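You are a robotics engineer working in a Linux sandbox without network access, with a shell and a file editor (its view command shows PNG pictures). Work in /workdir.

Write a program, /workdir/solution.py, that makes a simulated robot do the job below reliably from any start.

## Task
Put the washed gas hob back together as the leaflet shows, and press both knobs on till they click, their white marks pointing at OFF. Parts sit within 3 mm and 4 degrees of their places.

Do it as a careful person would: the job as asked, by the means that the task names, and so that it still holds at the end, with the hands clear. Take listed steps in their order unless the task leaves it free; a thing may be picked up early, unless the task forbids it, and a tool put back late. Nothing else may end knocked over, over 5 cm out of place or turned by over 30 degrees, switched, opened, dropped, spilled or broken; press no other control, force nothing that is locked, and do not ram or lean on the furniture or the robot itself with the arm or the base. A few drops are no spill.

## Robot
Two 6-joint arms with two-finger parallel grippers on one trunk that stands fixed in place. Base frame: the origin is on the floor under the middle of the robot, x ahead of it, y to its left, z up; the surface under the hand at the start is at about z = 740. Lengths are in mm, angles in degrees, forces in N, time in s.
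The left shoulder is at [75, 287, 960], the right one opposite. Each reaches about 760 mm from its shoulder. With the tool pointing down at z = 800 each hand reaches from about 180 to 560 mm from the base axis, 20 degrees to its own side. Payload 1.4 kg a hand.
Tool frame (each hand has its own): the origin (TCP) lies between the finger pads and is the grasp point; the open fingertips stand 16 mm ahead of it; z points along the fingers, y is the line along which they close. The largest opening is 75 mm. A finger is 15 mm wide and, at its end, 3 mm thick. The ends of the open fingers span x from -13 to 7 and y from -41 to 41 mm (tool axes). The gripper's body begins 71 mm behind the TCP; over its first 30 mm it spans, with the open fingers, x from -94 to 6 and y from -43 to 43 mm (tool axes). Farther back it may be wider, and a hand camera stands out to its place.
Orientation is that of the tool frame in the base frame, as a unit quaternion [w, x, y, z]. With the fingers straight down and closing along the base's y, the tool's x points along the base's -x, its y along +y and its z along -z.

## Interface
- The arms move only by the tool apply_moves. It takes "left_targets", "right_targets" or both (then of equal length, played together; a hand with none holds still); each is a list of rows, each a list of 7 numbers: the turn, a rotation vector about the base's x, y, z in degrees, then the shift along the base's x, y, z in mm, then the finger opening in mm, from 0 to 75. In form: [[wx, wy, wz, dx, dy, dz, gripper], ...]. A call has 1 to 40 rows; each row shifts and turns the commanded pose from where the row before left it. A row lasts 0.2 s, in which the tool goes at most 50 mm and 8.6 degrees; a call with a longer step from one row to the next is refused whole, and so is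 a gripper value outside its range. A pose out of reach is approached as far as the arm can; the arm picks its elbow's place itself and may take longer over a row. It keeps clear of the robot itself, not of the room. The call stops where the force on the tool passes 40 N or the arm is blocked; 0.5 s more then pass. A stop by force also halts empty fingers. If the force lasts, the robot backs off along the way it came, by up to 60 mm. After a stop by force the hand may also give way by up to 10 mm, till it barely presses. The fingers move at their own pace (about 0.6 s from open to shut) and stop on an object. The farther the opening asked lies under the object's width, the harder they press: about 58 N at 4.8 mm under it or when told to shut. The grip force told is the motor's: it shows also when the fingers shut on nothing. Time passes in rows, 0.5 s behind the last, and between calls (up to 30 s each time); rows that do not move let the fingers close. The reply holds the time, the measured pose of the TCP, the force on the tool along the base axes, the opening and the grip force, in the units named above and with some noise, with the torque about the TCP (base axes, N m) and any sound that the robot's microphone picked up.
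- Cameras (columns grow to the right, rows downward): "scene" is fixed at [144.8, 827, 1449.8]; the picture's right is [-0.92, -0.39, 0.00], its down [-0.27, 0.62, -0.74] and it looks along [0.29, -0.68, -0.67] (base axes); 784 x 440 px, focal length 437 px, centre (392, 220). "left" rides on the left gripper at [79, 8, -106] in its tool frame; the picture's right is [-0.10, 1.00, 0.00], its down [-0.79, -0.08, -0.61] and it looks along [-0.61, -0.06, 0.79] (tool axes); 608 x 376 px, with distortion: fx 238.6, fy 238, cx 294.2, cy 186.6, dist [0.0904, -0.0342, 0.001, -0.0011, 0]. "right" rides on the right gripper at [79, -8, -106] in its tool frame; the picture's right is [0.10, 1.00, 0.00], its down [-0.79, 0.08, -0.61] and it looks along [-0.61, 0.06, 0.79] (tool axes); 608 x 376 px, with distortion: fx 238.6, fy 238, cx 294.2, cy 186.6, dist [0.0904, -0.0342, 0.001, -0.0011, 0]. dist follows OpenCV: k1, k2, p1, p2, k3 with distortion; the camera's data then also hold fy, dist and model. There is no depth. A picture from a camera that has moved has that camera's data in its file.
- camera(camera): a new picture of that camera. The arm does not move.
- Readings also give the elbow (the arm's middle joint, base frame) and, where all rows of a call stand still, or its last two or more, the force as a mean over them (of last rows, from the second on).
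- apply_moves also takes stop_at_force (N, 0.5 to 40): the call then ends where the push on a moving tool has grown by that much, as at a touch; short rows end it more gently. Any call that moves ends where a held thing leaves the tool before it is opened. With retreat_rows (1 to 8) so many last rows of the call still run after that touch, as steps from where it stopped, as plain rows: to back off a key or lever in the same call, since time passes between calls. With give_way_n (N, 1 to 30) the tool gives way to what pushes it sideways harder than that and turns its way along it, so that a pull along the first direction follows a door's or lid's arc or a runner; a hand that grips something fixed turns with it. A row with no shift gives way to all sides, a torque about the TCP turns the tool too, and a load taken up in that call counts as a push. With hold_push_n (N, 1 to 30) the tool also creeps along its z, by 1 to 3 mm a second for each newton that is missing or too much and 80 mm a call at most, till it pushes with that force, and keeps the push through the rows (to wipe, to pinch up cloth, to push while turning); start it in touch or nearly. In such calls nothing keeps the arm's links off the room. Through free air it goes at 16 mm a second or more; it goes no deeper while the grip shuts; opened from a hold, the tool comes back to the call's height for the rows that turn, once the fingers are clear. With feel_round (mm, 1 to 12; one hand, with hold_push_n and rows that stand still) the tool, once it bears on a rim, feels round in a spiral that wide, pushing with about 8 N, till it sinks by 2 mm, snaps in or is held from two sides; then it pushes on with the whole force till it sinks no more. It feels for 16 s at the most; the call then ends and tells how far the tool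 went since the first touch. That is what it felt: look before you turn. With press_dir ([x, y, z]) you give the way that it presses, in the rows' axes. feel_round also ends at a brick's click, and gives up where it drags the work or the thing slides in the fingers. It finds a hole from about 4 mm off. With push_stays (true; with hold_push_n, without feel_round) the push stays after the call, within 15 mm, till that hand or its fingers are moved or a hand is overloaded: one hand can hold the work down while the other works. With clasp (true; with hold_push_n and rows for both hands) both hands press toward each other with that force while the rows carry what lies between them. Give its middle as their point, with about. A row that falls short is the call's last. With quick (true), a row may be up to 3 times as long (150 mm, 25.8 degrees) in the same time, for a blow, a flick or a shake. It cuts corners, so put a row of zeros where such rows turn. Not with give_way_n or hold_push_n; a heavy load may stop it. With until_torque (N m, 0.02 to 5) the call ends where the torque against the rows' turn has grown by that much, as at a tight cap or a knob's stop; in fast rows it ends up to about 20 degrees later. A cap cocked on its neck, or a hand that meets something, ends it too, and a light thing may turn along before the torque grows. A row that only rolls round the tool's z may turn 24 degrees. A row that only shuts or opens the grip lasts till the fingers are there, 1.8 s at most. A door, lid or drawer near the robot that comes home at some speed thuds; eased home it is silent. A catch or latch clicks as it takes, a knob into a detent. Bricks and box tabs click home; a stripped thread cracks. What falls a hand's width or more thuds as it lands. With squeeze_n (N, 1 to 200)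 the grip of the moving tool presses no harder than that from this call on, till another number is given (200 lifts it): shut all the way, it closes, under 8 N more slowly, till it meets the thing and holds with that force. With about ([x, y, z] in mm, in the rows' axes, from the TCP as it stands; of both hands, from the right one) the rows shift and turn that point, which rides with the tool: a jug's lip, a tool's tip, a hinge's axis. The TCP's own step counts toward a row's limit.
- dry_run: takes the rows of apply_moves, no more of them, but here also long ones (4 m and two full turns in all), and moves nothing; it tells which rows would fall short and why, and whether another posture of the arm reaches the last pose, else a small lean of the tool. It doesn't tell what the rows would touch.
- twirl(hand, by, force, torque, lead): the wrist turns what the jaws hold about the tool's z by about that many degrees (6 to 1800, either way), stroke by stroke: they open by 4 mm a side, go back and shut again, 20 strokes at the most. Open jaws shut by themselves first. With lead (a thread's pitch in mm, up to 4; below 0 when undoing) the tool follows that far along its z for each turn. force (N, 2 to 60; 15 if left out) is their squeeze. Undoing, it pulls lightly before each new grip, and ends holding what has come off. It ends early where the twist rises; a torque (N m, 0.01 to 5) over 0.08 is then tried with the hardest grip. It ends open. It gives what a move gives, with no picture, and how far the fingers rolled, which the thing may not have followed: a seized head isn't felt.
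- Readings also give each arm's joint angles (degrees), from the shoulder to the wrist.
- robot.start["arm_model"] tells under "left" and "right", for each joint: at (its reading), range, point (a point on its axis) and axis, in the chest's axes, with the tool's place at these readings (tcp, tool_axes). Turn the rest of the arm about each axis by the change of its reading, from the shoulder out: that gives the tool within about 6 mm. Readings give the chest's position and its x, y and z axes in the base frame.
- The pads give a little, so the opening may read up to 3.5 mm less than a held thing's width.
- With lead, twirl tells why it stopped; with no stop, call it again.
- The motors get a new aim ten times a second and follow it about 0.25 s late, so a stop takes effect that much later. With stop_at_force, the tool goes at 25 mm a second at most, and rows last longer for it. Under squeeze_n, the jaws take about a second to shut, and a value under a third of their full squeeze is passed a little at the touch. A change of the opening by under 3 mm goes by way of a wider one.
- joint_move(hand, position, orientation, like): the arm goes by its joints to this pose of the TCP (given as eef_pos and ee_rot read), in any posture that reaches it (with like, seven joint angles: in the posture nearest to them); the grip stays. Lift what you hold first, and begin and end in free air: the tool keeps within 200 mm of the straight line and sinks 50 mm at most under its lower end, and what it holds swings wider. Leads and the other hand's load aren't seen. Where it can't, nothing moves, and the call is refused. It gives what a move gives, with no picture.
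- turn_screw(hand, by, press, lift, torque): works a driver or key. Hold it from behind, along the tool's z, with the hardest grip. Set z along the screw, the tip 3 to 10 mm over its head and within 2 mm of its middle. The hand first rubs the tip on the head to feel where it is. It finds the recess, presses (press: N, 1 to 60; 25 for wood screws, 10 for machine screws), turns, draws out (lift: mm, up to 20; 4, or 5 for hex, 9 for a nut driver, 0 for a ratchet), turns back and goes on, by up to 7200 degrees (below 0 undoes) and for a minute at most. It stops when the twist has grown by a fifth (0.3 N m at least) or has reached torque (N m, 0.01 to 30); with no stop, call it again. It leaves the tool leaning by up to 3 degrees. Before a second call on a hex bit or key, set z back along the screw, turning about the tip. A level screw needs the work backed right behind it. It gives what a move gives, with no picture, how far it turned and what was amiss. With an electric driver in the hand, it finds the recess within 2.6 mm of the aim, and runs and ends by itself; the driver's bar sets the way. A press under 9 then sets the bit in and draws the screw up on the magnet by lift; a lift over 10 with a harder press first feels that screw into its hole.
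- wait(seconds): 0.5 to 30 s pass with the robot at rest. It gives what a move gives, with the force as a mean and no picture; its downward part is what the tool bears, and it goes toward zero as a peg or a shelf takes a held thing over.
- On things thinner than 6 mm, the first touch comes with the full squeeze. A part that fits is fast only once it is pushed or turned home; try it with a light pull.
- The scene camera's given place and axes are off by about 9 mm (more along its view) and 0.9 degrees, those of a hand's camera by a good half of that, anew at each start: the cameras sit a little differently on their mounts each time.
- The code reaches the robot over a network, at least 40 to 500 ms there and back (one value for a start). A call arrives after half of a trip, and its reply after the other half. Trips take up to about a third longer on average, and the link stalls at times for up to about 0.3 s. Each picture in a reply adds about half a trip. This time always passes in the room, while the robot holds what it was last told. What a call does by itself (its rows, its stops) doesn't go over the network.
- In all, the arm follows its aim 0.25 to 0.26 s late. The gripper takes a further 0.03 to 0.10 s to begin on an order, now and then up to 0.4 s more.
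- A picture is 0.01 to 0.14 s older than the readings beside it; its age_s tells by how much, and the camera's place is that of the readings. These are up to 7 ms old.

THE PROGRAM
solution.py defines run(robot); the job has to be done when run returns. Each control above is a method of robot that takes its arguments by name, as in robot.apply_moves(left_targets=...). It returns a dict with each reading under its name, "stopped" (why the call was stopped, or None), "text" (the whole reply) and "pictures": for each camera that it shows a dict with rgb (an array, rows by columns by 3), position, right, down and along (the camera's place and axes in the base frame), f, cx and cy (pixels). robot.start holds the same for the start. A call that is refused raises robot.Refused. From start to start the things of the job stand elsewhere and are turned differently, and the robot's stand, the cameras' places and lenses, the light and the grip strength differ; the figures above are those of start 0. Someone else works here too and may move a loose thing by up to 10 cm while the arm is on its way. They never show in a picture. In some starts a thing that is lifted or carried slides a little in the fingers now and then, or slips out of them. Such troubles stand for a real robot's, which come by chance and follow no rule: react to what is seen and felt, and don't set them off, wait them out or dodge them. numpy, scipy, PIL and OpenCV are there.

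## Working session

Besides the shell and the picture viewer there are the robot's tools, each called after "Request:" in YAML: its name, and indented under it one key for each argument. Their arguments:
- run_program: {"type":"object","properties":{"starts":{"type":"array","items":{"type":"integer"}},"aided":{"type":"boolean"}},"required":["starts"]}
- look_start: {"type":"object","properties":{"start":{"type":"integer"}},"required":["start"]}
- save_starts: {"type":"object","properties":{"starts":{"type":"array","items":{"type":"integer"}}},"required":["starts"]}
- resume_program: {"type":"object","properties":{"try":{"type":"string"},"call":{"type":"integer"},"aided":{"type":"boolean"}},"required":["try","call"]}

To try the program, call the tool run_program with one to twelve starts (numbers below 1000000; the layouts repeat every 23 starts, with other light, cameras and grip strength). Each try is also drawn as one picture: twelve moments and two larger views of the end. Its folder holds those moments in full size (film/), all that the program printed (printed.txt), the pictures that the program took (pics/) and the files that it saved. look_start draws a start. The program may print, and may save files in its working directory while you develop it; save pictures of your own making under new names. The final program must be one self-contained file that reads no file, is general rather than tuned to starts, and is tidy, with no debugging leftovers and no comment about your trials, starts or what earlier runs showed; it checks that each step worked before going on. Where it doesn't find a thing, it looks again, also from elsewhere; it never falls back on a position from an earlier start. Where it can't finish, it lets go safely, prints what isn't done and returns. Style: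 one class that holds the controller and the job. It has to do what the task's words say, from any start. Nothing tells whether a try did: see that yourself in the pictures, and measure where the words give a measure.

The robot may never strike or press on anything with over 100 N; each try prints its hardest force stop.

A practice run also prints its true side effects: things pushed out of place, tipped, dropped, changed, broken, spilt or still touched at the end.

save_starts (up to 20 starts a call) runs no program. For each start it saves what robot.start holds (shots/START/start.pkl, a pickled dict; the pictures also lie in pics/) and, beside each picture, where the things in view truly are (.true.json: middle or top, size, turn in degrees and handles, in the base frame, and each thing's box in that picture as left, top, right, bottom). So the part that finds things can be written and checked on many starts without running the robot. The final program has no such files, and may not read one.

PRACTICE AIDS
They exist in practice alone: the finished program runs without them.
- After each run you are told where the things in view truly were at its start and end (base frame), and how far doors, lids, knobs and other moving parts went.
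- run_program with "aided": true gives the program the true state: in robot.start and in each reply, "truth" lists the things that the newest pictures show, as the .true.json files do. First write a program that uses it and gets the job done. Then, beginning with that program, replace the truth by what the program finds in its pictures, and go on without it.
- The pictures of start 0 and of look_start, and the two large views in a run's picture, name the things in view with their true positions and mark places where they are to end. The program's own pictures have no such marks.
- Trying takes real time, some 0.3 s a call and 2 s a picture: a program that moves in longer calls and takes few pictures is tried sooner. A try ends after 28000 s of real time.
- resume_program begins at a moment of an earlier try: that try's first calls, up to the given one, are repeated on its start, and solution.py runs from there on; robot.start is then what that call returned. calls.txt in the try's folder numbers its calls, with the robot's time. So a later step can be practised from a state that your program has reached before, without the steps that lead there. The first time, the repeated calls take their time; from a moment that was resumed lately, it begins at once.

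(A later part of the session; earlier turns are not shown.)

```bash
cd /workdir; ls; wc -l dev/*.py
```

```text
dev
pics
runs
shots
solution.py
start0
  107 dev/arm.py
   89 dev/debug.py
   36 dev/fitfinger.py
   11 dev/fitfinger2.py
   56 dev/fithob.py
   11 dev/fithob2.py
  356 dev/geo.py
  598 dev/job.py
   30 dev/kin.py
   49 dev/kincal.py
   36 dev/kincal2.py
  102 dev/models.py
   16 dev/mont.py
   24 dev/off.py
   40 dev/parts.py
   53 dev/util.py
 1614 total
```

```bash
cd /workdir; cat dev/job.py
```

```text
from arm import *
from models import *
# ---------------------------------------------------------------- the controller and the job

BEARINGS = np.arange(0, 360, 10)
TILTS = (-12, -5, 3, 11, 20, 27, 34, 40, 45, 50, 55, 60)
FREE_SIGHT = unit(np.array([0, -.36, 1]))       # a line of sight that the fingers leave free
ON_TABLE = spread((5, 5, 1.5), (.7, .7, 8))
STILL = np.radians([.04, .06, .08, .08, .1, .25])       # joint steps too small to bother with
RUN_UP = np.radians(.9)         # a joint sticks and jumps over shorter ways than this
SHOULDER = np.eye(6)[1]
BODY_FRONT, BODY_TOP = 162, 850         # the robot keeps its hands out of this corner
RELAY_COST = 5.0

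# What each arm looks at first: a point (outward, away, up from the hob's middle), distance, swing and tilt.
SURVEY = [(20, 0, 0, 270, -25, 25), (70, -20, 0, 230, 25, 35), (40, -40, 0, 260, 0, 10),
          (110, -200, -50, 310, 0, 5), (340, -180, -50, 310, 0, 5), (330, 50, -50, 310, -15, 15)]


class HobAssembly:
    """Puts the hob together. A step that goes wrong raises RuntimeError, and its part is tried anew."""

    def __init__(self, robot):
        self.robot = robot
        self.arms = [self.new_arm("left", 1), self.new_arm("right", -1)]
        self.hob = None         # the hob's pose; all other poses are measured against it
        self.front = None       # the same, turned so that its y points away from the robot
        self.parts = []
        self.spots = []         # places on the table where a part has lain
        self.lost_at = None     # where a part was last known to be before it went missing
        self.tried = []         # grasps already tried on the part in work

    def new_arm(self, name, side):
        arm = SimpleNamespace(name=name, side=side, shoulder=np.array([60.0, 300 * side, 960]), opening=75, load=None,
                              calibration=EXPECTED.copy(), doubt=np.diag(DOUBT ** 2), sightings=0,
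                              play=np.zeros(6), bias=np.zeros(6), parked=False)
        arm.q = self.joints_in(self.robot.start, arm)
        arm.command = forward(0, arm.q)
        arm.width = self.robot.start[name + "_gripper_width"]
        arm.last_look = forward(arm.shoulder, arm.q)
        arm.mount = inv(arm.last_look) @ camera_pose(self.robot.start["pictures"][name])
        return arm

    # ------------------------------------------------------------ moving

    @staticmethod
    def joints_in(reply, arm):
        """The arm's joint angles in a reply, sharpened by the finer reading of the tool's position."""
        a = reply[arm.name + "_joint angles"]
        q = np.radians([-arm.side * a[0], a[1], a[3], a[4], arm.side * (a[5] - 90), arm.side * a[6]])
        miss = apply(inv(forward(arm.shoulder, q)), reply[arm.name + "_eef_pos"])
        return q + np.linalg.pinv(jacobian(lambda angles: forward(0, angles), q)[:3], .1) @ miss

    @staticmethod
    def note_joints(arm, q):
        arm.play, arm.q = np.clip(arm.play + (q - arm.q) / PLAY_WIDTH, -1, 1), q

    def tool(self, arm):
        return true_tool(arm, arm.q, arm.calibration)

    def send(self, arm, aims):
        """Leads the arm's command through these joint angles, a row each, in steps as the robot will round them."""
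        rows = []
        for aim in aims:
            goal = forward(0, aim)
            turn, shift = np.degrees(rotvec(goal[:3, :3] @ arm.command[:3, :3].T)), (goal - arm.command)[:3, 3]
            pieces = int(max(np.linalg.norm(turn) / 8, np.linalg.norm(shift) / 45)) + 1
            turn, shift = (turn / pieces).round(2), (shift / pieces).round(1)
            arm.command = pose(arm.command[:3, 3] + pieces * shift, rot(np.radians(pieces * turn)) @ arm.command[:3, :3])
            rows += [[*turn.tolist(), *shift.tolist(), float(arm.opening)]] * pieces
        for first in range(0, len(rows), 40):
            reply = self.robot.apply_moves(**{arm.name + "_targets": rows[first:first + 40]})
            self.note_joints(arm, self.joints_in(reply, arm))
            arm.width, arm.parked = reply[arm.name + "_gripper_width"], False
            trouble = reply["stopped"] or next((key for key in reply if "hand out of reach" in key), None)
            if trouble:
                arm.command = forward(0, arm.q)
                raise RuntimeError(f"the {arm.name} arm was stopped: {trouble}")
        return reply

    def relax(self, arm):
        """Aims the joints at where they are, so that the hand presses on nothing."""
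        self.send(arm, [arm.q + arm.bias] * 2)

    def set_fingers(self, arm, opening):
        arm.opening = opening
        self.send(arm, [inverse(0, arm.command)] * 2)

    def drive(self, arm, waypoints, pace=24, free=True):
        """Moves by the joints through the waypoints, each aimed ahead by its friction, its play and its bias.

        In free air, what a joint misses at the end corrects its bias.
        """
        aims = []
        for goal in waypoints:
            sense = np.sign(goal - arm.q) * (np.abs(goal - arm.q) > STILL)
            step = np.abs(sense) * (goal - arm.q - arm.calibration[PLAY] * (sense - arm.play))
            way = [forward(0, arm.q + share * step) for share in np.linspace(0, 1, 7)]
            count = int(6 * max(max(np.linalg.norm(d[:3]) / pace, np.linalg.norm(d[3:]) / np.radians(pace / 5.5))
                                for d in map(offset, way, way[1:]))) + 1 + 2 * sense.any()
            start, end = arm.q + arm.bias + sense * FRICTION_LAG, arm.q + step
            aims += [start + step * (1 - np.cos(np.pi * k / count)) / 2 for k in range(1, count + 1)]
            self.note_joints(arm, end)
        self.send(arm, aims + aims[-1:])
        if free:
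            arm.bias = arm.bias + .6 * (end - arm.q) * (np.abs(step) > RUN_UP / 2)

    def trim(self, arm, frame, shift, turn=None):
        """Shifts a frame on the tool a little sideways, and turns it, by the wrist, which moves more finely than the arm."""
        rates, step = rates_of(arm, frame), np.zeros(6)
        if turn is None:
            step[3:5] = np.linalg.solve(rates[:2, 3:5], shift)
        else:
            step[3:] = np.linalg.solve(rates[[0, 1, 5], 3:], [*shift, np.radians(turn)])
        step *= np.abs(step) > STILL
        run_up = np.sign(step) * np.maximum(np.abs(step), RUN_UP)
        self.drive(arm, [arm.q + step - run_up, arm.q + step], pace=8)

    def rise(self, arm, height):
        self.drive(arm, [self.reachable(arm, lifted(self.tool(arm), height))], pace=8)

    def reachable(self, arm, tool):
        """Joint angles for this pose, or for one drawn back toward the shoulder as far as the arm needs."""
        back = unit((arm.shoulder - tool[:3, 3]) * [1, 1, 0])
        for distance in range(0, 400, 4):
            q = joints_for(arm, pose(back * distance) @ tool)
            if q[2] > JOINT_LOW[2] + np.radians(6):
                break
        return np.clip(q, JOINT_LOW + np.radians(3), JOINT_HIGH - np.radians(3))

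    def travel(self, arm, goal):
        """Goes up, across and down to a pose, no higher than needed to keep clear of everything."""
        for other in self.arms:
            if other is not arm and not other.parked and self.hob is not None:
                self.park(other)
        self.cross(arm, goal)

    def cross(self, arm, goal):
        start, ways = self.tool(arm), []
        for height in np.arange(min(start[2, 3], goal[2, 3]), max(start[2, 3], goal[2, 3], 1000) + 1, 12):
            a, b = (self.reachable(arm, lifted(p, max(height - p[2, 3], 0))) for p in (start, goal))
            tools = [true_tool(arm, a + share * (b - a), arm.calibration) for share in np.linspace(0, 1, 25)]
            ways.append((self.clearance(arm, tools, max(arm.width, arm.opening)).min(), a, b))
            if ways[-1][0] > 18:
                break
        _, a, b = max(ways, key=lambda way: way[0])
        self.drive(arm, [a, b, self.reachable(arm, goal)], pace=24 if arm.load is None else 18)

    def park(self, arm):
        middle = 0 if self.hob is None else self.hob[1, 3] / 2
        self.cross(arm, pose((220, middle + 380 * arm.side, 1020), facing(20 * arm.side, 15)))
        arm.parked = True

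    def clearance(self, arm, tools, opening, gripped=None):
        """For each pose of the tool, the gap between the hand with its load and all else but the part to be gripped."""
        tools, balls = np.array(tools), hand_balls(arm, opening)
        if self.hob is None:
            return np.full(len(tools), np.inf)
        if arm.load is not None:
            points = apply(arm.grip, arm.load.kind.model.points[::5])
            balls = np.vstack([balls, np.c_[points, np.zeros(len(points))]])
        read = np.array([forward(arm.shoulder, joints_for(arm, tool)) for tool in tools])
        p, own = (np.einsum("nij,kj->nki", t[:, :3, :3], balls[:, :3]) + t[:, None, :3, 3] for t in (tools, read))
        x, y, z = np.moveaxis(apply(inv(self.front), p), -1, 0)
        if gripped is not None:
            z[:, :12] += 14     # fingertips are meant to come close to what the part lies on
        things = [apply(self.hob, HOB.points[HOB.points[:, 2] > 8])]
        things += [apply(part.place, part.kind.model.points) for part in self.parts
                   if part is not gripped and part is not arm.load]
        hob = np.linalg.norm(np.maximum([np.abs(x) - HOB_HALF[0], np.abs(y) - HOB_HALF[1], z], 0), axis=0)
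        body = np.linalg.norm(np.maximum([own[..., 0] - BODY_FRONT, own[..., 2] - BODY_TOP], 0), axis=0)
        leaflet = np.maximum(.87 * (HOB_HALF[1] - y) + .5 * (z + PLATE_HEIGHT), np.abs(x) - 270)
        gaps = np.min([z + PLATE_HEIGHT, hob, body, leaflet, 600 - np.abs(x),
                       cKDTree(np.vstack(things)).query(p, distance_upper_bound=80)[0]], axis=0)
        return (gaps - balls[:, 3]).min(1)

    def strain(self, arm, tools, opening, gripped=None):
        """What speaks against each of these poses: joints near their limits and things near the hand."""
        q = np.array([joints_for(arm, lifted(tool, 15)) for tool in tools])
        room, gap = room_in_joints(q), np.zeros(len(q))
        if (room > 8).any():
            gap[room > 8] = self.clearance(arm, np.array(tools)[room > 8], opening, gripped)
        cost = (np.maximum(30 - room, 0) / 12) ** 2 + (np.maximum(16 - gap, 0) / 6) ** 2
        return np.where(gap > 1, cost + (q[:, 4] / .8) ** 2 + (q[:, 5] / 1.5) ** 2 + (q[:, 0] / 1.5) ** 2, np.inf)

    # ------------------------------------------------------------ seeing

    def look(self, arm):
        """Takes a picture with the hand's camera and calibrates the arm on what it shows of the hob."""
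        picture = self.robot.camera(camera=arm.name)["pictures"][arm.name]
        view, tool = develop(picture), camera_pose(picture) @ inv(arm.mount)
        view.arm, view.q = arm, inverse(arm.shoulder, tool)
        moved = offset(arm.last_look, tool)
        fade = np.ones(len(DOUBT))
        fade[LOCAL] = .85 * np.exp(-np.linalg.norm(moved[:3]) / 80 - np.linalg.norm(moved[3:]) / .3)
        arm.calibration, arm.last_look = arm.calibration * fade, tool
        arm.doubt = arm.doubt * np.outer(fade, fade) + np.diag(DOUBT ** 2 * (1 - fade ** 2))
        self.place_camera(view)
        if arm.sightings < 6 and arm.width > 70:
            self.calibrate_on_fingers(view)
        self.calibrate_on_hob(view)
        return view

    @staticmethod
    def camera_at(view, x):
        return true_tool(view.arm, view.q, x) @ nudged(view.arm.mount, x[MOUNT])

    def place_camera(self, view):
        arm = view.arm
        view.camera, view.tool = self.camera_at(view, arm.calibration), inv(nudged(arm.mount, arm.calibration[MOUNT]))
        view.hand = [(fingers(round(arm.width * 2) / 2), view.tool), (HAND_BODY, view.tool)]

    def scenery(self, view, but=None, hob=True):
        """The known things in a picture, with their poses in the camera."""
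        arm, things = view.arm, list(view.hand)
        if hob:
            things.append((HOB, inv(view.camera) @ self.hob))
        for part in self.parts:
            if part is not but:
                things.append((part.kind.model, view.tool @ arm.grip if part is arm.load else inv(view.camera) @ part.place))
        return things

    @staticmethod
    def expectation(arm, place_of):
        """A pose that depends on the calibration, and the information matrix of that forecast."""
        rates = jacobian(place_of, arm.calibration)
        return place_of(arm.calibration), np.linalg.inv(rates @ arm.doubt @ rates.T)

    def learn(self, view, place_of, found, trust=1.0):
        """A Kalman update of the arm's calibration by a pose found in the picture."""
        arm, x, info = view.arm, view.arm.calibration, found.info * trust
        for _ in range(2):
            rates = jacobian(place_of, x)
            spreads = rates @ arm.doubt @ rates.T
            miss = offset(place_of(x), found.place) + rates @ (x - arm.calibration)
            x = arm.calibration + arm.doubt @ rates.T @ np.linalg.solve(spreads, miss)
        doubt = arm.doubt - arm.doubt @ rates.T @ np.linalg.solve(np.eye(6) + info @ spreads, info) @ rates @ arm.doubt
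        arm.calibration, arm.doubt = x, (doubt + doubt.T) / 2
        self.place_camera(view)

    def calibrate_on_fingers(self, view):
        def tool_in_camera(x):
            return inv(nudged(view.arm.mount, x[MOUNT]))
        place, prior = self.expectation(view.arm, tool_in_camera)
        reaches = (16, 10, 6, 4, 3, 2) if view.arm.sightings < 2 else (6, 4, 3, 2)
        found = fit(view, view.hand[0][0], place, prior, view.hand[1:], reaches)
        if found.share > .5:
            self.learn(view, tool_in_camera, found, trust=.3)

    def calibrate_on_hob(self, view):
        def hob_in_camera(x):
            return inv(self.camera_at(view, x)) @ self.hob
        arm, others = view.arm, self.scenery(view, hob=False)
        if self.hob is None and not self.discover_hob(view):
            return
        place, prior = self.expectation(arm, hob_in_camera)
        found = fit(view, HOB, place, prior, others, (4, 3, 2, 2) if arm.sightings > 5 else (9, 6, 4, 3, 2, 2))
        if found.share < .8 and arm.sightings < 6:
            tries = [fit(view, HOB, place, prior, others, start=guess) for guess in hob_guesses(view, view.camera, others)
                     if np.linalg.norm(offset(place, guess)[3:]) < .5]
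            found = max([found, *tries], key=lambda f: f.share * min(f.count, 150))
        view.hob = found
        if (found.share > .55 and found.count > 25) if arm.sightings > 3 else (found.share > .77 and found.count > 200):
            self.learn(view, hob_in_camera, found)
            arm.sightings += 1

    def discover_hob(self, view):
        tries = [fit(view, HOB, guess, spread(20, 6), view.hand) for guess in hob_guesses(view, view.camera, view.hand)]
        tries = [found for found in tries if found.share > .77 and found.count > 200]
        if tries:
            seen = view.camera @ max(tries, key=lambda found: found.share).place
< truncated lines 272-328 >
... and (kind.model is SUPPORT or colour_fits(view, kind, found.place, others)):
            found.quality = found.share * min(found.seen / whole / .7, 1)
        return found

    def sight(self, view, slope, kind, place, span, others):
        """Looks for a part within span of this pose in the camera, turned in any way."""
        turns = {0: [0], 90: range(-40, 50, 10), 360: range(0, 360, 45)}[kind.period]
        score, place = max((scan(view, slope, kind.model, place @ pose(yaw=turn), span) for turn in turns),
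                           key=lambda result: result[0])
        if score < .25:
            return SimpleNamespace(place=place, quality=0.0)
        if kind.period == 360:
            place = max((scan(view, slope, kind.model, place @ pose(yaw=turn), 6) for turn in range(0, 360, 12)),
                        key=lambda result: result[0])[1]
        return self.examine(view, kind, place, others)

    def sightings(self, view, kind, level):
        """All places on a level plane where the picture seems to show a part of this kind."""
        others = self.scenery(view, hob=level == TABLE)
        slope, eye = slopes(view, others, kind.brass), view.camera[:3, 3]
        uv = np.array([(u, v) for u in range(44, view.grey.shape[1], 87) for v in range(40, view.grey.shape[0] - 80, 70)])
        for ray in np.c_[unbend(view, uv), np.ones(len(uv))] @ view.camera[:3, :3].T:
            at = eye + ray * (eye[2] - level) / max(-ray[2], .01)
            distance = np.linalg.norm(at - eye)
            if distance < 460:
                found = self.sight(view, slope, kind, inv(view.camera) @ pose(at), .16 * distance ** 2 / (eye[2] - level), others)
                place = view.camera @ found.place
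                x, y = apply(inv(self.front), place[:3, 3])[:2]
                on_hob = (np.abs([x, y]) < HOB_HALF).all()
                if found.quality > .5 and abs(x) < 580 and y < (280 if abs(x) > 200 else 125) and on_hob == (level > TABLE):
                    yield SimpleNamespace(kind=kind, place=place, seat=None,
                                          quality=found.quality - np.linalg.norm(found.place[:3, 3]) / 3000)

    def collect(self, views, kinds, levels=(TABLE,)):
        """Adds the parts that these pictures show and that aren't known yet."""
        seen = [part for view in views for kind in kinds if self.missing(kind) for level in levels
                for part in self.sightings(view, kind, level)]
        for part in sorted(seen, key=lambda part: -part.quality):
            if self.missing(part.kind) and self.is_free(part.kind, part.place, share=.7):
                self.parts.append(part)

    def missing(self, kind):
        return len(kind.seats) - sum(part.kind is kind for part in self.parts)

    def is_free(self, kind, place, but=None, share=1.0):
        return all(np.linalg.norm((part.place - place)[:2, 3]) > share * (min(part.kind.radius, 75) + min(kind.radius, 75))
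                   for part in self.parts if part is not but and part.seat is None)

    def search(self, kind, near=None):
        """Looks for a missing part: first round its last place, then everywhere from several sides."""
        points = [] if near is None else [(near, 0), (near, 30), (near, -30)]
        points += [(apply(self.front, (x * side, y, z)), swing * side)
                   for swing in (0, 25) for side in (1, -1) for x, y, z, *_ in SURVEY[2:]]
        for point, swing in points:
            view = self.look_at(min(self.arms, key=lambda arm: np.linalg.norm(arm.shoulder - point)), point, 300, swing)
            if view:
                self.collect([view], [kind], (TABLE, TABLE + PLATE_HEIGHT))
            if not self.missing(kind):
                return
        raise RuntimeError(f"a {kind.name} is not to be found")

    def track(self, view, part, span=10):
        """Measures a lying part anew. One that has gone is forgotten, so that it is searched for."""
        others, place = self.scenery(view, but=part), inv(view.camera) @ part.place
        found = self.examine(view, part.kind, place, others)
        if found.quality < .6:
            again = self.sight(view, slopes(view, view.hand, part.kind.brass), part.kind, place, span, others)
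            found = max(found, again, key=lambda f: f.quality)
        if found.quality < .35:
            self.parts = [other for other in self.parts if other is not part]
            self.lost_at = part.place[:3, 3]
            raise RuntimeError(f"the {part.kind.name} is not where it was")
        part.place = view.camera @ found.place

    def track_load(self, view):
        """Measures how the held part sits in the fingers; it may have slid between the pads or turned about them."""
        arm, part = view.arm, view.arm.load
        others, place = self.scenery(view, but=part), view.tool @ arm.grip
        rates = jacobian(lambda x: nudged(pose(PAD), x) @ inv(pose(PAD)) @ arm.grip, np.zeros(6))
        steady, slid = (np.linalg.inv(rates @ np.linalg.inv(give) @ rates.T)
                        for give in (spread(.7, 1), spread((4, 1, 4), (4, 8, 4))))
        found = self.examine(view, part.kind, place, others, steady)
        again = self.examine(view, part.kind, place, others, slid, (12, 8, 5, 3, 2, 2))
        if again.quality > found.quality + .04:
            found = again
        if found.quality > .3:
            arm.grip = inv(view.tool) @ found.place

    # ------------------------------------------------------------ planning

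    def grasp_costs(self, part, place, any_bearing=False):
        """The strain of each grasp of the part at this place, by arm, grip, tilt and bearing."""
        kind = part.kind
        costs = np.full((2, len(kind.grips), len(TILTS), len(BEARINGS)), np.inf)
        for a, arm in enumerate(self.arms):
            outward = np.degrees(np.arctan2(*(place[:3, 3] - arm.shoulder)[1::-1]))
            usable = np.abs(wrap(yaw_of(place) + BEARINGS - outward)) < 110
            if kind.period == 90 and not any_bearing:
                usable &= BEARINGS % 90 == 0
            for g, grip in enumerate(kind.grips):
                tools = [grasp_pose(kind, place[:3, 3], yaw_of(place) + bearing, tilt, grip)
                         for tilt in TILTS for bearing in BEARINGS[usable]]
                costs[a, g][:, usable] = self.strain(arm, tools, kind.opening, part).reshape(len(TILTS), -1)
        return costs + ((np.array(TILTS)[:, None] - 12) / 35) ** 2

    def plan(self, part, seat):
        """Chooses the grasp and the part's next pose: its seat, or a spot from which it can be gripped better."""
        kind, count = part.kind, len(BEARINGS)
        turned = (np.arange(count)[:, None] + np.arange(count)) % count

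        def carries(start, end):
            return start[..., None] + end[..., turned]      # by arm, grip, tilt, bearing and turn

        still_to_turn = np.where(BEARINGS % (kind.period or 10) == 0, 0, np.inf)
        here, there = self.grasp_costs(part, part.place), self.grasp_costs(part, seat)
        for a, azimuth, tilt in self.tried:
            here[a] += 4 * np.exp(-(wrap(yaw_of(part.place) + BEARINGS - azimuth) / 20) ** 2
                                  - ((np.array(TILTS)[:, None] - tilt) / 15) ** 2)
        options = [(carries(here, there) + still_to_turn, seat)]
        if options[0][0].min() > RELAY_COST + 2:
            spots = [place for radius, place in self.spots if radius > kind.radius - 15] + [part.place]
            spots += [self.hob @ pose((0, SPINDLES[0][1], 0))] * int(kind.radius < 35)
            for spot in spots:
                if self.is_free(kind, spot, but=part, share=1.2) or spot is part.place:
                    spot = pose(spot[:3, 3])
                    between = self.grasp_costs(part, spot, any_bearing=True)
                    onward = (carries(between, there).min((0, 1, 2, 3)) + still_to_turn[turned]).min(1)
                    options.append((carries(here, between) + onward + RELAY_COST, spot))
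        costs, site = min(options, key=lambda option: option[0].min())
        if np.isinf(costs.min()):
            raise RuntimeError(f"no grasp brings the {kind.name} to its place")
        a, g, t, b, turn = np.unravel_index(costs.argmin(), costs.shape)
        self.tried.append((a, yaw_of(part.place) + BEARINGS[b], TILTS[t]))
        return SimpleNamespace(arm=self.arms[a], grip=kind.grips[g], tilt=TILTS[t], bearing=BEARINGS[b], cost=costs.min(),
                               target=site @ pose(yaw=BEARINGS[turn]), final=site is seat)

    # ------------------------------------------------------------ handling

    def pick(self, part, plan):
        arm, kind, planned = plan.arm, part.kind, part.place

        def grasp(height=0.0):
            return lifted(grasp_pose(kind, part.place[:3, 3], yaw_of(part.place) + plan.bearing, plan.tilt, plan.grip), height)

        over = kind.height - kind.tip
        arm.opening = kind.opening
        self.travel(arm, grasp(over + 28))
        self.track(self.look(arm), part, span=25)
        if np.linalg.norm(offset(planned, part.place)[:3]) > 20 or abs(wrap(yaw_of(part.place) - yaw_of(planned))) > 12:
            raise RuntimeError(f"the {kind.name} lies elsewhere than planned")
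        self.drive(arm, [self.reachable(arm, grasp(over + 10))], pace=8)
        self.drive(arm, [self.reachable(arm, grasp())], pace=8)
        for step in range(5):
            self.track(self.look(arm), part)
            miss = (self.tool(arm) - grasp())[:3, 3]
            if abs(miss[2]) > 1.3 + .3 * step or np.hypot(*miss[:2]) > 4:
                self.drive(arm, [self.reachable(arm, grasp(12)), self.reachable(arm, grasp())], pace=8)
            elif np.hypot(*miss[:2]) > 2 + .3 * step:
                self.trim(arm, pose(PAD), -miss[:2])
            else:
                break
        self.set_fingers(arm, 0)
        if not -4.5 < arm.width - kind.width < 3 or arm.width < 1.5:
            raise RuntimeError(f"the fingers closed to {arm.width} mm on the {kind.name}")
        arm.load, arm.grip = part, inv(self.tool(arm)) @ part.place
        arm.grip[1, 3] = (inv(grasp()) @ part.place)[1, 3]
        self.spots.append((kind.radius, part.place))
        self.rise(arm, 25)
        self.track_load(self.look(arm))

    def holding(self, arm, target, height):
        """The joint angles that put the held part so high over its target."""
        return self.reachable(arm, lifted(target, height) @ inv(arm.grip))

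    def height_over(self, arm, target):
        return (self.tool(arm) @ arm.grip - target)[2, 3]

    def line_up(self, arm, mouth):
        """Poises the held part a little over this pose, so that the shoulder alone will lower it there."""
        kind = arm.load.kind
        for step in range(8):
            self.track_load(self.look(arm))
            held, sinking = self.tool(arm) @ arm.grip, rates_of(arm, arm.grip)[:3, 1]
            height = self.height_over(arm, mouth)
            miss = (held - mouth)[:2, 3] - sinking[:2] * height / sinking[2]
            turn = wrap(yaw_of(mouth) - yaw_of(held)) if kind.period else None
            error = np.hypot(*miss) + abs(np.radians(turn or 0)) * kind.radius
            if error > 4 or not 3 < height < 13 or lean_of(held) > 3.5:
                poised = self.holding(arm, mouth, 0) + SHOULDER * 8 / sinking[2]
                self.drive(arm, [self.holding(arm, mouth, 20)] * int(height < 16) + [poised], pace=8)
            elif error > .7 + .1 * step:
                self.trim(arm, arm.grip, -miss, turn)
            else:
                break

    def lower(self, arm, target, engage):
        """Lowers the poised part by the shoulder till it is in its seat's mouth, and then straight down until it rests."""
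        height, sinking = self.height_over(arm, target), rates_of(arm, arm.grip)[2, 1]
        entered = arm.q + SHOULDER * (engage - 3 - height) / sinking
        height = engage - 3
        for _ in range(4):
            way = self.holding(arm, target, max(height - 12, -6)) - self.holding(arm, target, height)
            self.drive(arm, [entered, entered + way], pace=4, free=False)
            before, height, entered = height, self.height_over(arm, target), arm.q
            if height < 1 or before - height < 2:
                break

    def put(self, part, plan):
        arm, kind, target = plan.arm, part.kind, plan.target
        engage = kind.engage if plan.final else 0
        self.travel(arm, lifted(target, engage + 25) @ inv(arm.grip))
        for _ in range(4):
            self.line_up(arm, lifted(target, engage))
            self.lower(arm, target, engage)
            self.track_load(self.look(arm))
            if self.height_over(arm, target) < 3:
                return self.release(arm)
            self.drive(arm, [self.holding(arm, target, engage + 20)], pace=8)
        raise RuntimeError(f"the {kind.name} does not go down into its place")

    def release(self, arm):
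        part, arm.bias = arm.load, np.zeros(6)
        self.relax(arm)
        part.place, arm.load = self.tool(arm) @ arm.grip, None
        self.set_fingers(arm, min(part.kind.width + 14, 75))
        self.rise(arm, part.kind.height - part.kind.tip + 25)

    def is_seated(self, arm, part, target):
        view = self.look(arm)
        found = self.examine(view, part.kind, inv(view.camera) @ target, self.scenery(view, but=part), spread(2, 3))
        part.place = view.camera @ found.place
        d = offset(target, part.place)
        return found.quality > .4 and np.linalg.norm(d[:3]) < 2.5 and np.degrees(np.linalg.norm(d[3:])) < 3.5

    # ------------------------------------------------------------ the job

    def install(self, kind, index):
        seat = self.hob @ kind.seats[index]
        self.tried = []
        for attempt in range(4):
            try:
                if self.missing(kind):
                    self.search(kind, self.lost_at)
                loose = [part for part in self.parts if part.kind is kind and part.seat is None]
                part = max(loose, key=lambda part: apply(inv(self.hob), part.place[:3, 3])[0] * kind.seats[index][0, 3])
                plan = self.plan(part, seat)
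                self.pick(part, plan)
                self.put(part, plan)
                if plan.final:
                    self.is_seated(plan.arm, part, plan.target)
                    part.seat = index
                    return
            except RuntimeError as trouble:
                print(trouble)
                for arm in self.arms:
                    if arm.load is not None:
                        self.release(arm)
                    elif arm.opening == 0:
                        self.set_fingers(arm, kind.opening)

    def run(self):
        self.survey()
        for kind in KINDS:
            for index in range(len(kind.seats)):
                self.install(kind, index)
        for arm in self.arms:
            self.park(arm)


def run(robot):
    HobAssembly(robot).run()
```

```bash
cd /workdir; sed -n 268,332p dev/job.py; cat dev/models.py
```

```text
        tries = [fit(view, HOB, guess, spread(20, 6), view.hand) for guess in hob_guesses(view, view.camera, view.hand)]
        tries = [found for found in tries if found.share > .77 and found.count > 200]
        if tries:
            seen = view.camera @ max(tries, key=lambda found: found.share).place
            self.hob = pose((*seen[:2, 3], TABLE + PLATE_HEIGHT), yaw=yaw_of(seen))
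            self.front = self.hob @ pose(yaw=0 if self.hob[0, 1] > 0 else 180)
        return bool(tries)

    def look_at(self, arm, point, distance=300, swing=0, tilt=12):
        """Takes a picture of a point from a pose that suits the arm, swung round the point by about so many degrees."""
        outward = np.degrees(np.arctan2(*(point - arm.shoulder)[1::-1]))
        choices = np.array([(a, t) for a in range(-50, 51, 10) for t in range(-16, 57, 8)])
        tools = [pose(point, facing(outward + a, t)) @ pose(-apply(arm.mount, FREE_SIGHT * distance)) for a, t in choices]
        costs = self.strain(arm, tools, 120) / 3 + (((choices - [swing, tilt]) / [14, 10]) ** 2).sum(1)
        if np.isinf(costs.min()):
            return None
        arm.opening = 75
        self.travel(arm, tools[costs.argmin()])
        return self.look(arm)

    def survey(self):
        """Lets each arm find the hob and learn its own errors on it from several sides, and then finds the parts."""
        for arm in self.arms:
            self.park(arm)
        views = []
        for arm in self.arms:
            self.sight_hob(arm)
            for i, (x, y, z, distance, swing, tilt) in enumerate(SURVEY):
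                view = self.look_at(arm, apply(self.front, (x * -arm.side, y, z)), distance, swing * arm.side, tilt)
                if i < 3 and arm is self.arms[0]:
                    self.anchor(arm)
                elif i >= 3 and view:
                    views.append(view)
        self.collect(views, KINDS)

    def sight_hob(self, arm):
        for x, y in ((560, 50), (660, 30), (460, 50), (560, -60), (560, 150), (660, -60), (460, -60)):
            point = np.array([x, y * arm.side, TABLE + PLATE_HEIGHT])
            if self.hob is None:
                self.look_at(arm, point - [40, 0, 0], 380, 15 * arm.side, 20)
            else:
                self.look_at(arm, point + (self.hob[:3, 3] - [560, 0, point[2]]), 330, 15 * arm.side, 20)
            if arm.sightings:
                return
        raise RuntimeError("the hob is not to be seen")

    def anchor(self, arm):
        """Shifts and turns the hob's assumed pose, so that this arm's shoulder comes to stand where it is meant to."""
        base = arm.calibration[BASE]
        change = pose(arm.shoulder) @ inv(pose(arm.shoulder + [*base[:2], 0], yaw=np.degrees(base[5])))
        self.hob, self.front = change @ self.hob, change @ self.front
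        base[:] = offset(pose(arm.shoulder), change @ nudged(pose(arm.shoulder), base))

    def examine(self, view, kind, place, others, prior=ON_TABLE, reaches=(5, 3, 2, 2)):
        """Fits a part near this pose in the camera; the result's quality is 0 where it can't be that part."""
        found = fit(view, kind.model, place, prior, others, reaches)
        if not kind.period:
            found.place = found.place @ pose(yaw=-yaw_of(inv(place) @ found.place))
        whole = len(visible_edges(view, kind.model, found.place, ()).points)
        found.quality = 0.0
        if found.count >= 20 and (kind.model is SUPPORT or colour_fits(view, kind, found.place, others)):
            found.quality = found.share * min(found.seen / whole / .7, 1)
        return found

    def sight(self, view, slope, kind, place, span, others):
from geo import *
# ---------------------------------------------------------------- the hob and its parts

TABLE, PLATE_HEIGHT = 740.0, 51.0
HOB_HALF = np.array([190.0, 122.5])

# The hob's frame: the origin in the middle of its plate, x to the right and y to the back, as in the leaflet.
BURNERS = [(-93.0, 36.0), (93.0, 36.0)]
SPINDLES = [(-93.0, -86.0), (93.0, -86.0)]
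SOCKETS = np.array([(x + 66 * i, y + 66 * j) for x, y in BURNERS for i, j in ((1, 1), (-1, 1), (-1, -1), (1, -1))])
HOB = solid(box(PLATE, (-187, 187), (-120, 120), (-39, 0), pitch=9),
            *[lathe(METAL, [(24, 0), (24, 17.5), (22.5, 19), (bore + 1, 19), (bore, 18), (bore, 0)], at, (2, 3, 5))
              for at, bore in zip(BURNERS, (16.2, 11.55))],
            *[lathe(BLACK, [(9.3, 0), (9.3, 6.4), (5.1, 6.4), (5.1, 0)], at) for at in SOCKETS],
            *[lathe([METAL, METAL, BRASS, BRASS], [(12.4, 0), (11, 7), (3, 7), (3, 21.7), (0, 21.7)], at)
              for at in SPINDLES])

RING = solid(lathe([BLACK, BLACK, GLOSS, BLACK, GLOSS, BLACK],
                   [(25.1, 0), (51.7, 0), (56, 16), (52.8, 16), (48.9, 3), (25.1, 3), (25.1, 0)], faint=(6,)))
BEZEL = solid(lathe(METAL, [(13, 0), (20, 0), (19, 9), (13, 9), (13, 0)], faint=(0,)))
KNOB = solid(lathe(BLACK, [(0, 0), (16.7, 0), (15.7, 17), (0, 17)]),
             box(BLACK, (-4.7, 4.7), (-14.6, 14.6), (17, 29.5), pitch=1.5),
             box(WHITE, (-2.3, 2.3), (1.8, 13.5), (29.3, 29.8), pitch=1.2))
SUPPORT = solid(*[body for yaw in range(0, 360, 90) for body in (
    box(BLACK, (-69.6, 69.6), (62.3, 69.6), (25.4, 33.6), yaw, pitch=4),
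    box(BLACK, (-3, 3), (34.6, 69.3), (35.3, 49.5), yaw),
    lathe(BLACK, [(0, 0), (2.5, 0), (3.9, 2), (3.9, 25.4)], apply(pose(yaw=yaw), (66, 66, 0))[:2], faint=(3,)))])


def crown(radius, spigot, bore):
    return solid(lathe(BRASS, [(bore, 0), (spigot, 0), (spigot, 8.2), (radius, 8.2), (radius, 19), (bore, 19), (bore, 0)],
                       faint=(0, 2)))


def cap(radius, spigot):
    return solid(lathe(BLACK, [(0, 0), (spigot, 0), (spigot, 7.1), (radius, 7.1), (radius, 14.8), (.6 * radius, 15.8),
                               (0, 16.5)], faint=(2, 5)))


def kind(name, model, seats, level, engage, width, tip, grips=((0, 0, 0),), period=0):
    """One kind of part.

    seats, level: where its underside belongs, in the hob's frame.
    engage: how far above that it first meets its seat.
    width, tip, grips: its width between the fingers, how high the fingertips stand over its underside,
        and the spots where it can be gripped (ahead and to the left of its middle, as the hand faces; the hand's roll).
    period: the turn after which it looks the same; 0 for a round part.
    """
    return SimpleNamespace(name=name, model=model, seats=[pose((*at, level)) for at in seats], engage=engage,
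                           width=width, tip=tip, grips=grips, period=period, height=model.points[:, 2].max(),
                           radius=np.hypot(*model.points[:, :2].T).max(), brass="crown" in name,
                           opening=min(width + (22 if width > 10 else 16), 75))


KINDS = [
    kind("drip ring", RING, BURNERS, 0, 19, 3.5, 5.5, grips=((0, 51.4, -15), (0, -51.4, 15))),
    kind("large burner crown", crown(29, 15.2, 12.7), BURNERS[:1], 11, 8, 58, 7),
    kind("small burner crown", crown(22, 10.5, 8.4), BURNERS[1:], 11, 8, 44, 9.7),
    kind("large burner cap", cap(29.3, 12), BURNERS[:1], 23, 7, 59, 7.8),
    kind("small burner cap", cap(22.3, 7.6), BURNERS[1:], 23, 7, 45, 7.8),
    kind("pan support", SUPPORT, BURNERS, 0, 6.5, 6, 32, grips=((-47, 0, 0),), period=90),
    kind("knob bezel", BEZEL, SPINDLES, 0, 7, 40, 1.5),
    kind("hob knob", KNOB, SPINDLES, 9, 13, 33, 5, period=360),
]


def hob_guesses(view, camera, others):
    """Poses of the hob in the camera that would explain eight dark spots as its sockets."""
    spots = dark_spots(view, others)
    rays = np.c_[spots, np.ones(len(spots))] @ camera[:3, :3].T
    flat = (rays[:, 0] + 1j * rays[:, 1]) * (camera[2, 3] - TABLE - PLATE_HEIGHT) / np.maximum(-rays[:, 2], .05)
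    sockets, matches = SOCKETS @ [1, 1j], {}
    for i, j in np.argwhere(np.abs(np.abs(flat[:, None] - flat) - 135) < 35):
        for k in range(4):
            laid = flat[i] + (sockets - sockets[k]) * (flat[j] - flat[i]) / (sockets[(k + 1) % 4] - sockets[k])
            gaps = np.abs(laid[:, None] - flat)
            nearest = tuple(np.where(gaps.min(1) < 20, gaps.argmin(1), -1))
            matches[nearest] = max(np.maximum(1 - (gaps.min(1) / 25) ** 2, 0).sum(), matches.get(nearest, 0))
    guesses = []
    for nearest in map(np.array, sorted(matches, key=matches.get, reverse=True)[:4]):
        if (nearest >= 0).sum() >= 4:
            points = np.c_[SOCKETS, np.full(8, 4.0)][nearest >= 0]
            _, turn, at = cv2.solvePnP(points, spots[nearest[nearest >= 0]], np.eye(3), None, flags=cv2.SOLVEPNP_SQPNP)
            guess = pose(at.ravel(), rot(turn.ravel()))
            guesses += [guess, guess @ pose((0, 2 * BURNERS[0][1], 0), yaw=180)]
    return guesses


def colour_fits(view, kind, place, others):
    """Whether the picture shows this kind's colour where the part would be."""
    steps = np.linspace(-1.5, 1.5, 21) * kind.radius
    p = apply(place, [(x, y, kind.height / 2) for x in steps for y in steps])
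    xy = p[:, :2] / np.maximum(p[:, 2:], 1)
    xy = xy[in_frame(view, pixels(view, xy))]
    own, other = cast_all([(kind.model, place)], xy)[0], cast_all(others, xy)[0]
    if (own < other).sum() < 5 or np.isinf(own).sum() < 5:
        return False
    rgb = sample(view.rgb, pixels(view, xy)[None])[0]
    red, green, blue = np.median(rgb[own < other], axis=0) / np.percentile(rgb[np.isinf(own)], 70, axis=0)
    if kind.model is BEZEL and green < .4 or kind.model is KNOB and green > .55:
        return False
    return kind.brass == (red - blue > .16 * (red + blue) + .03)
```

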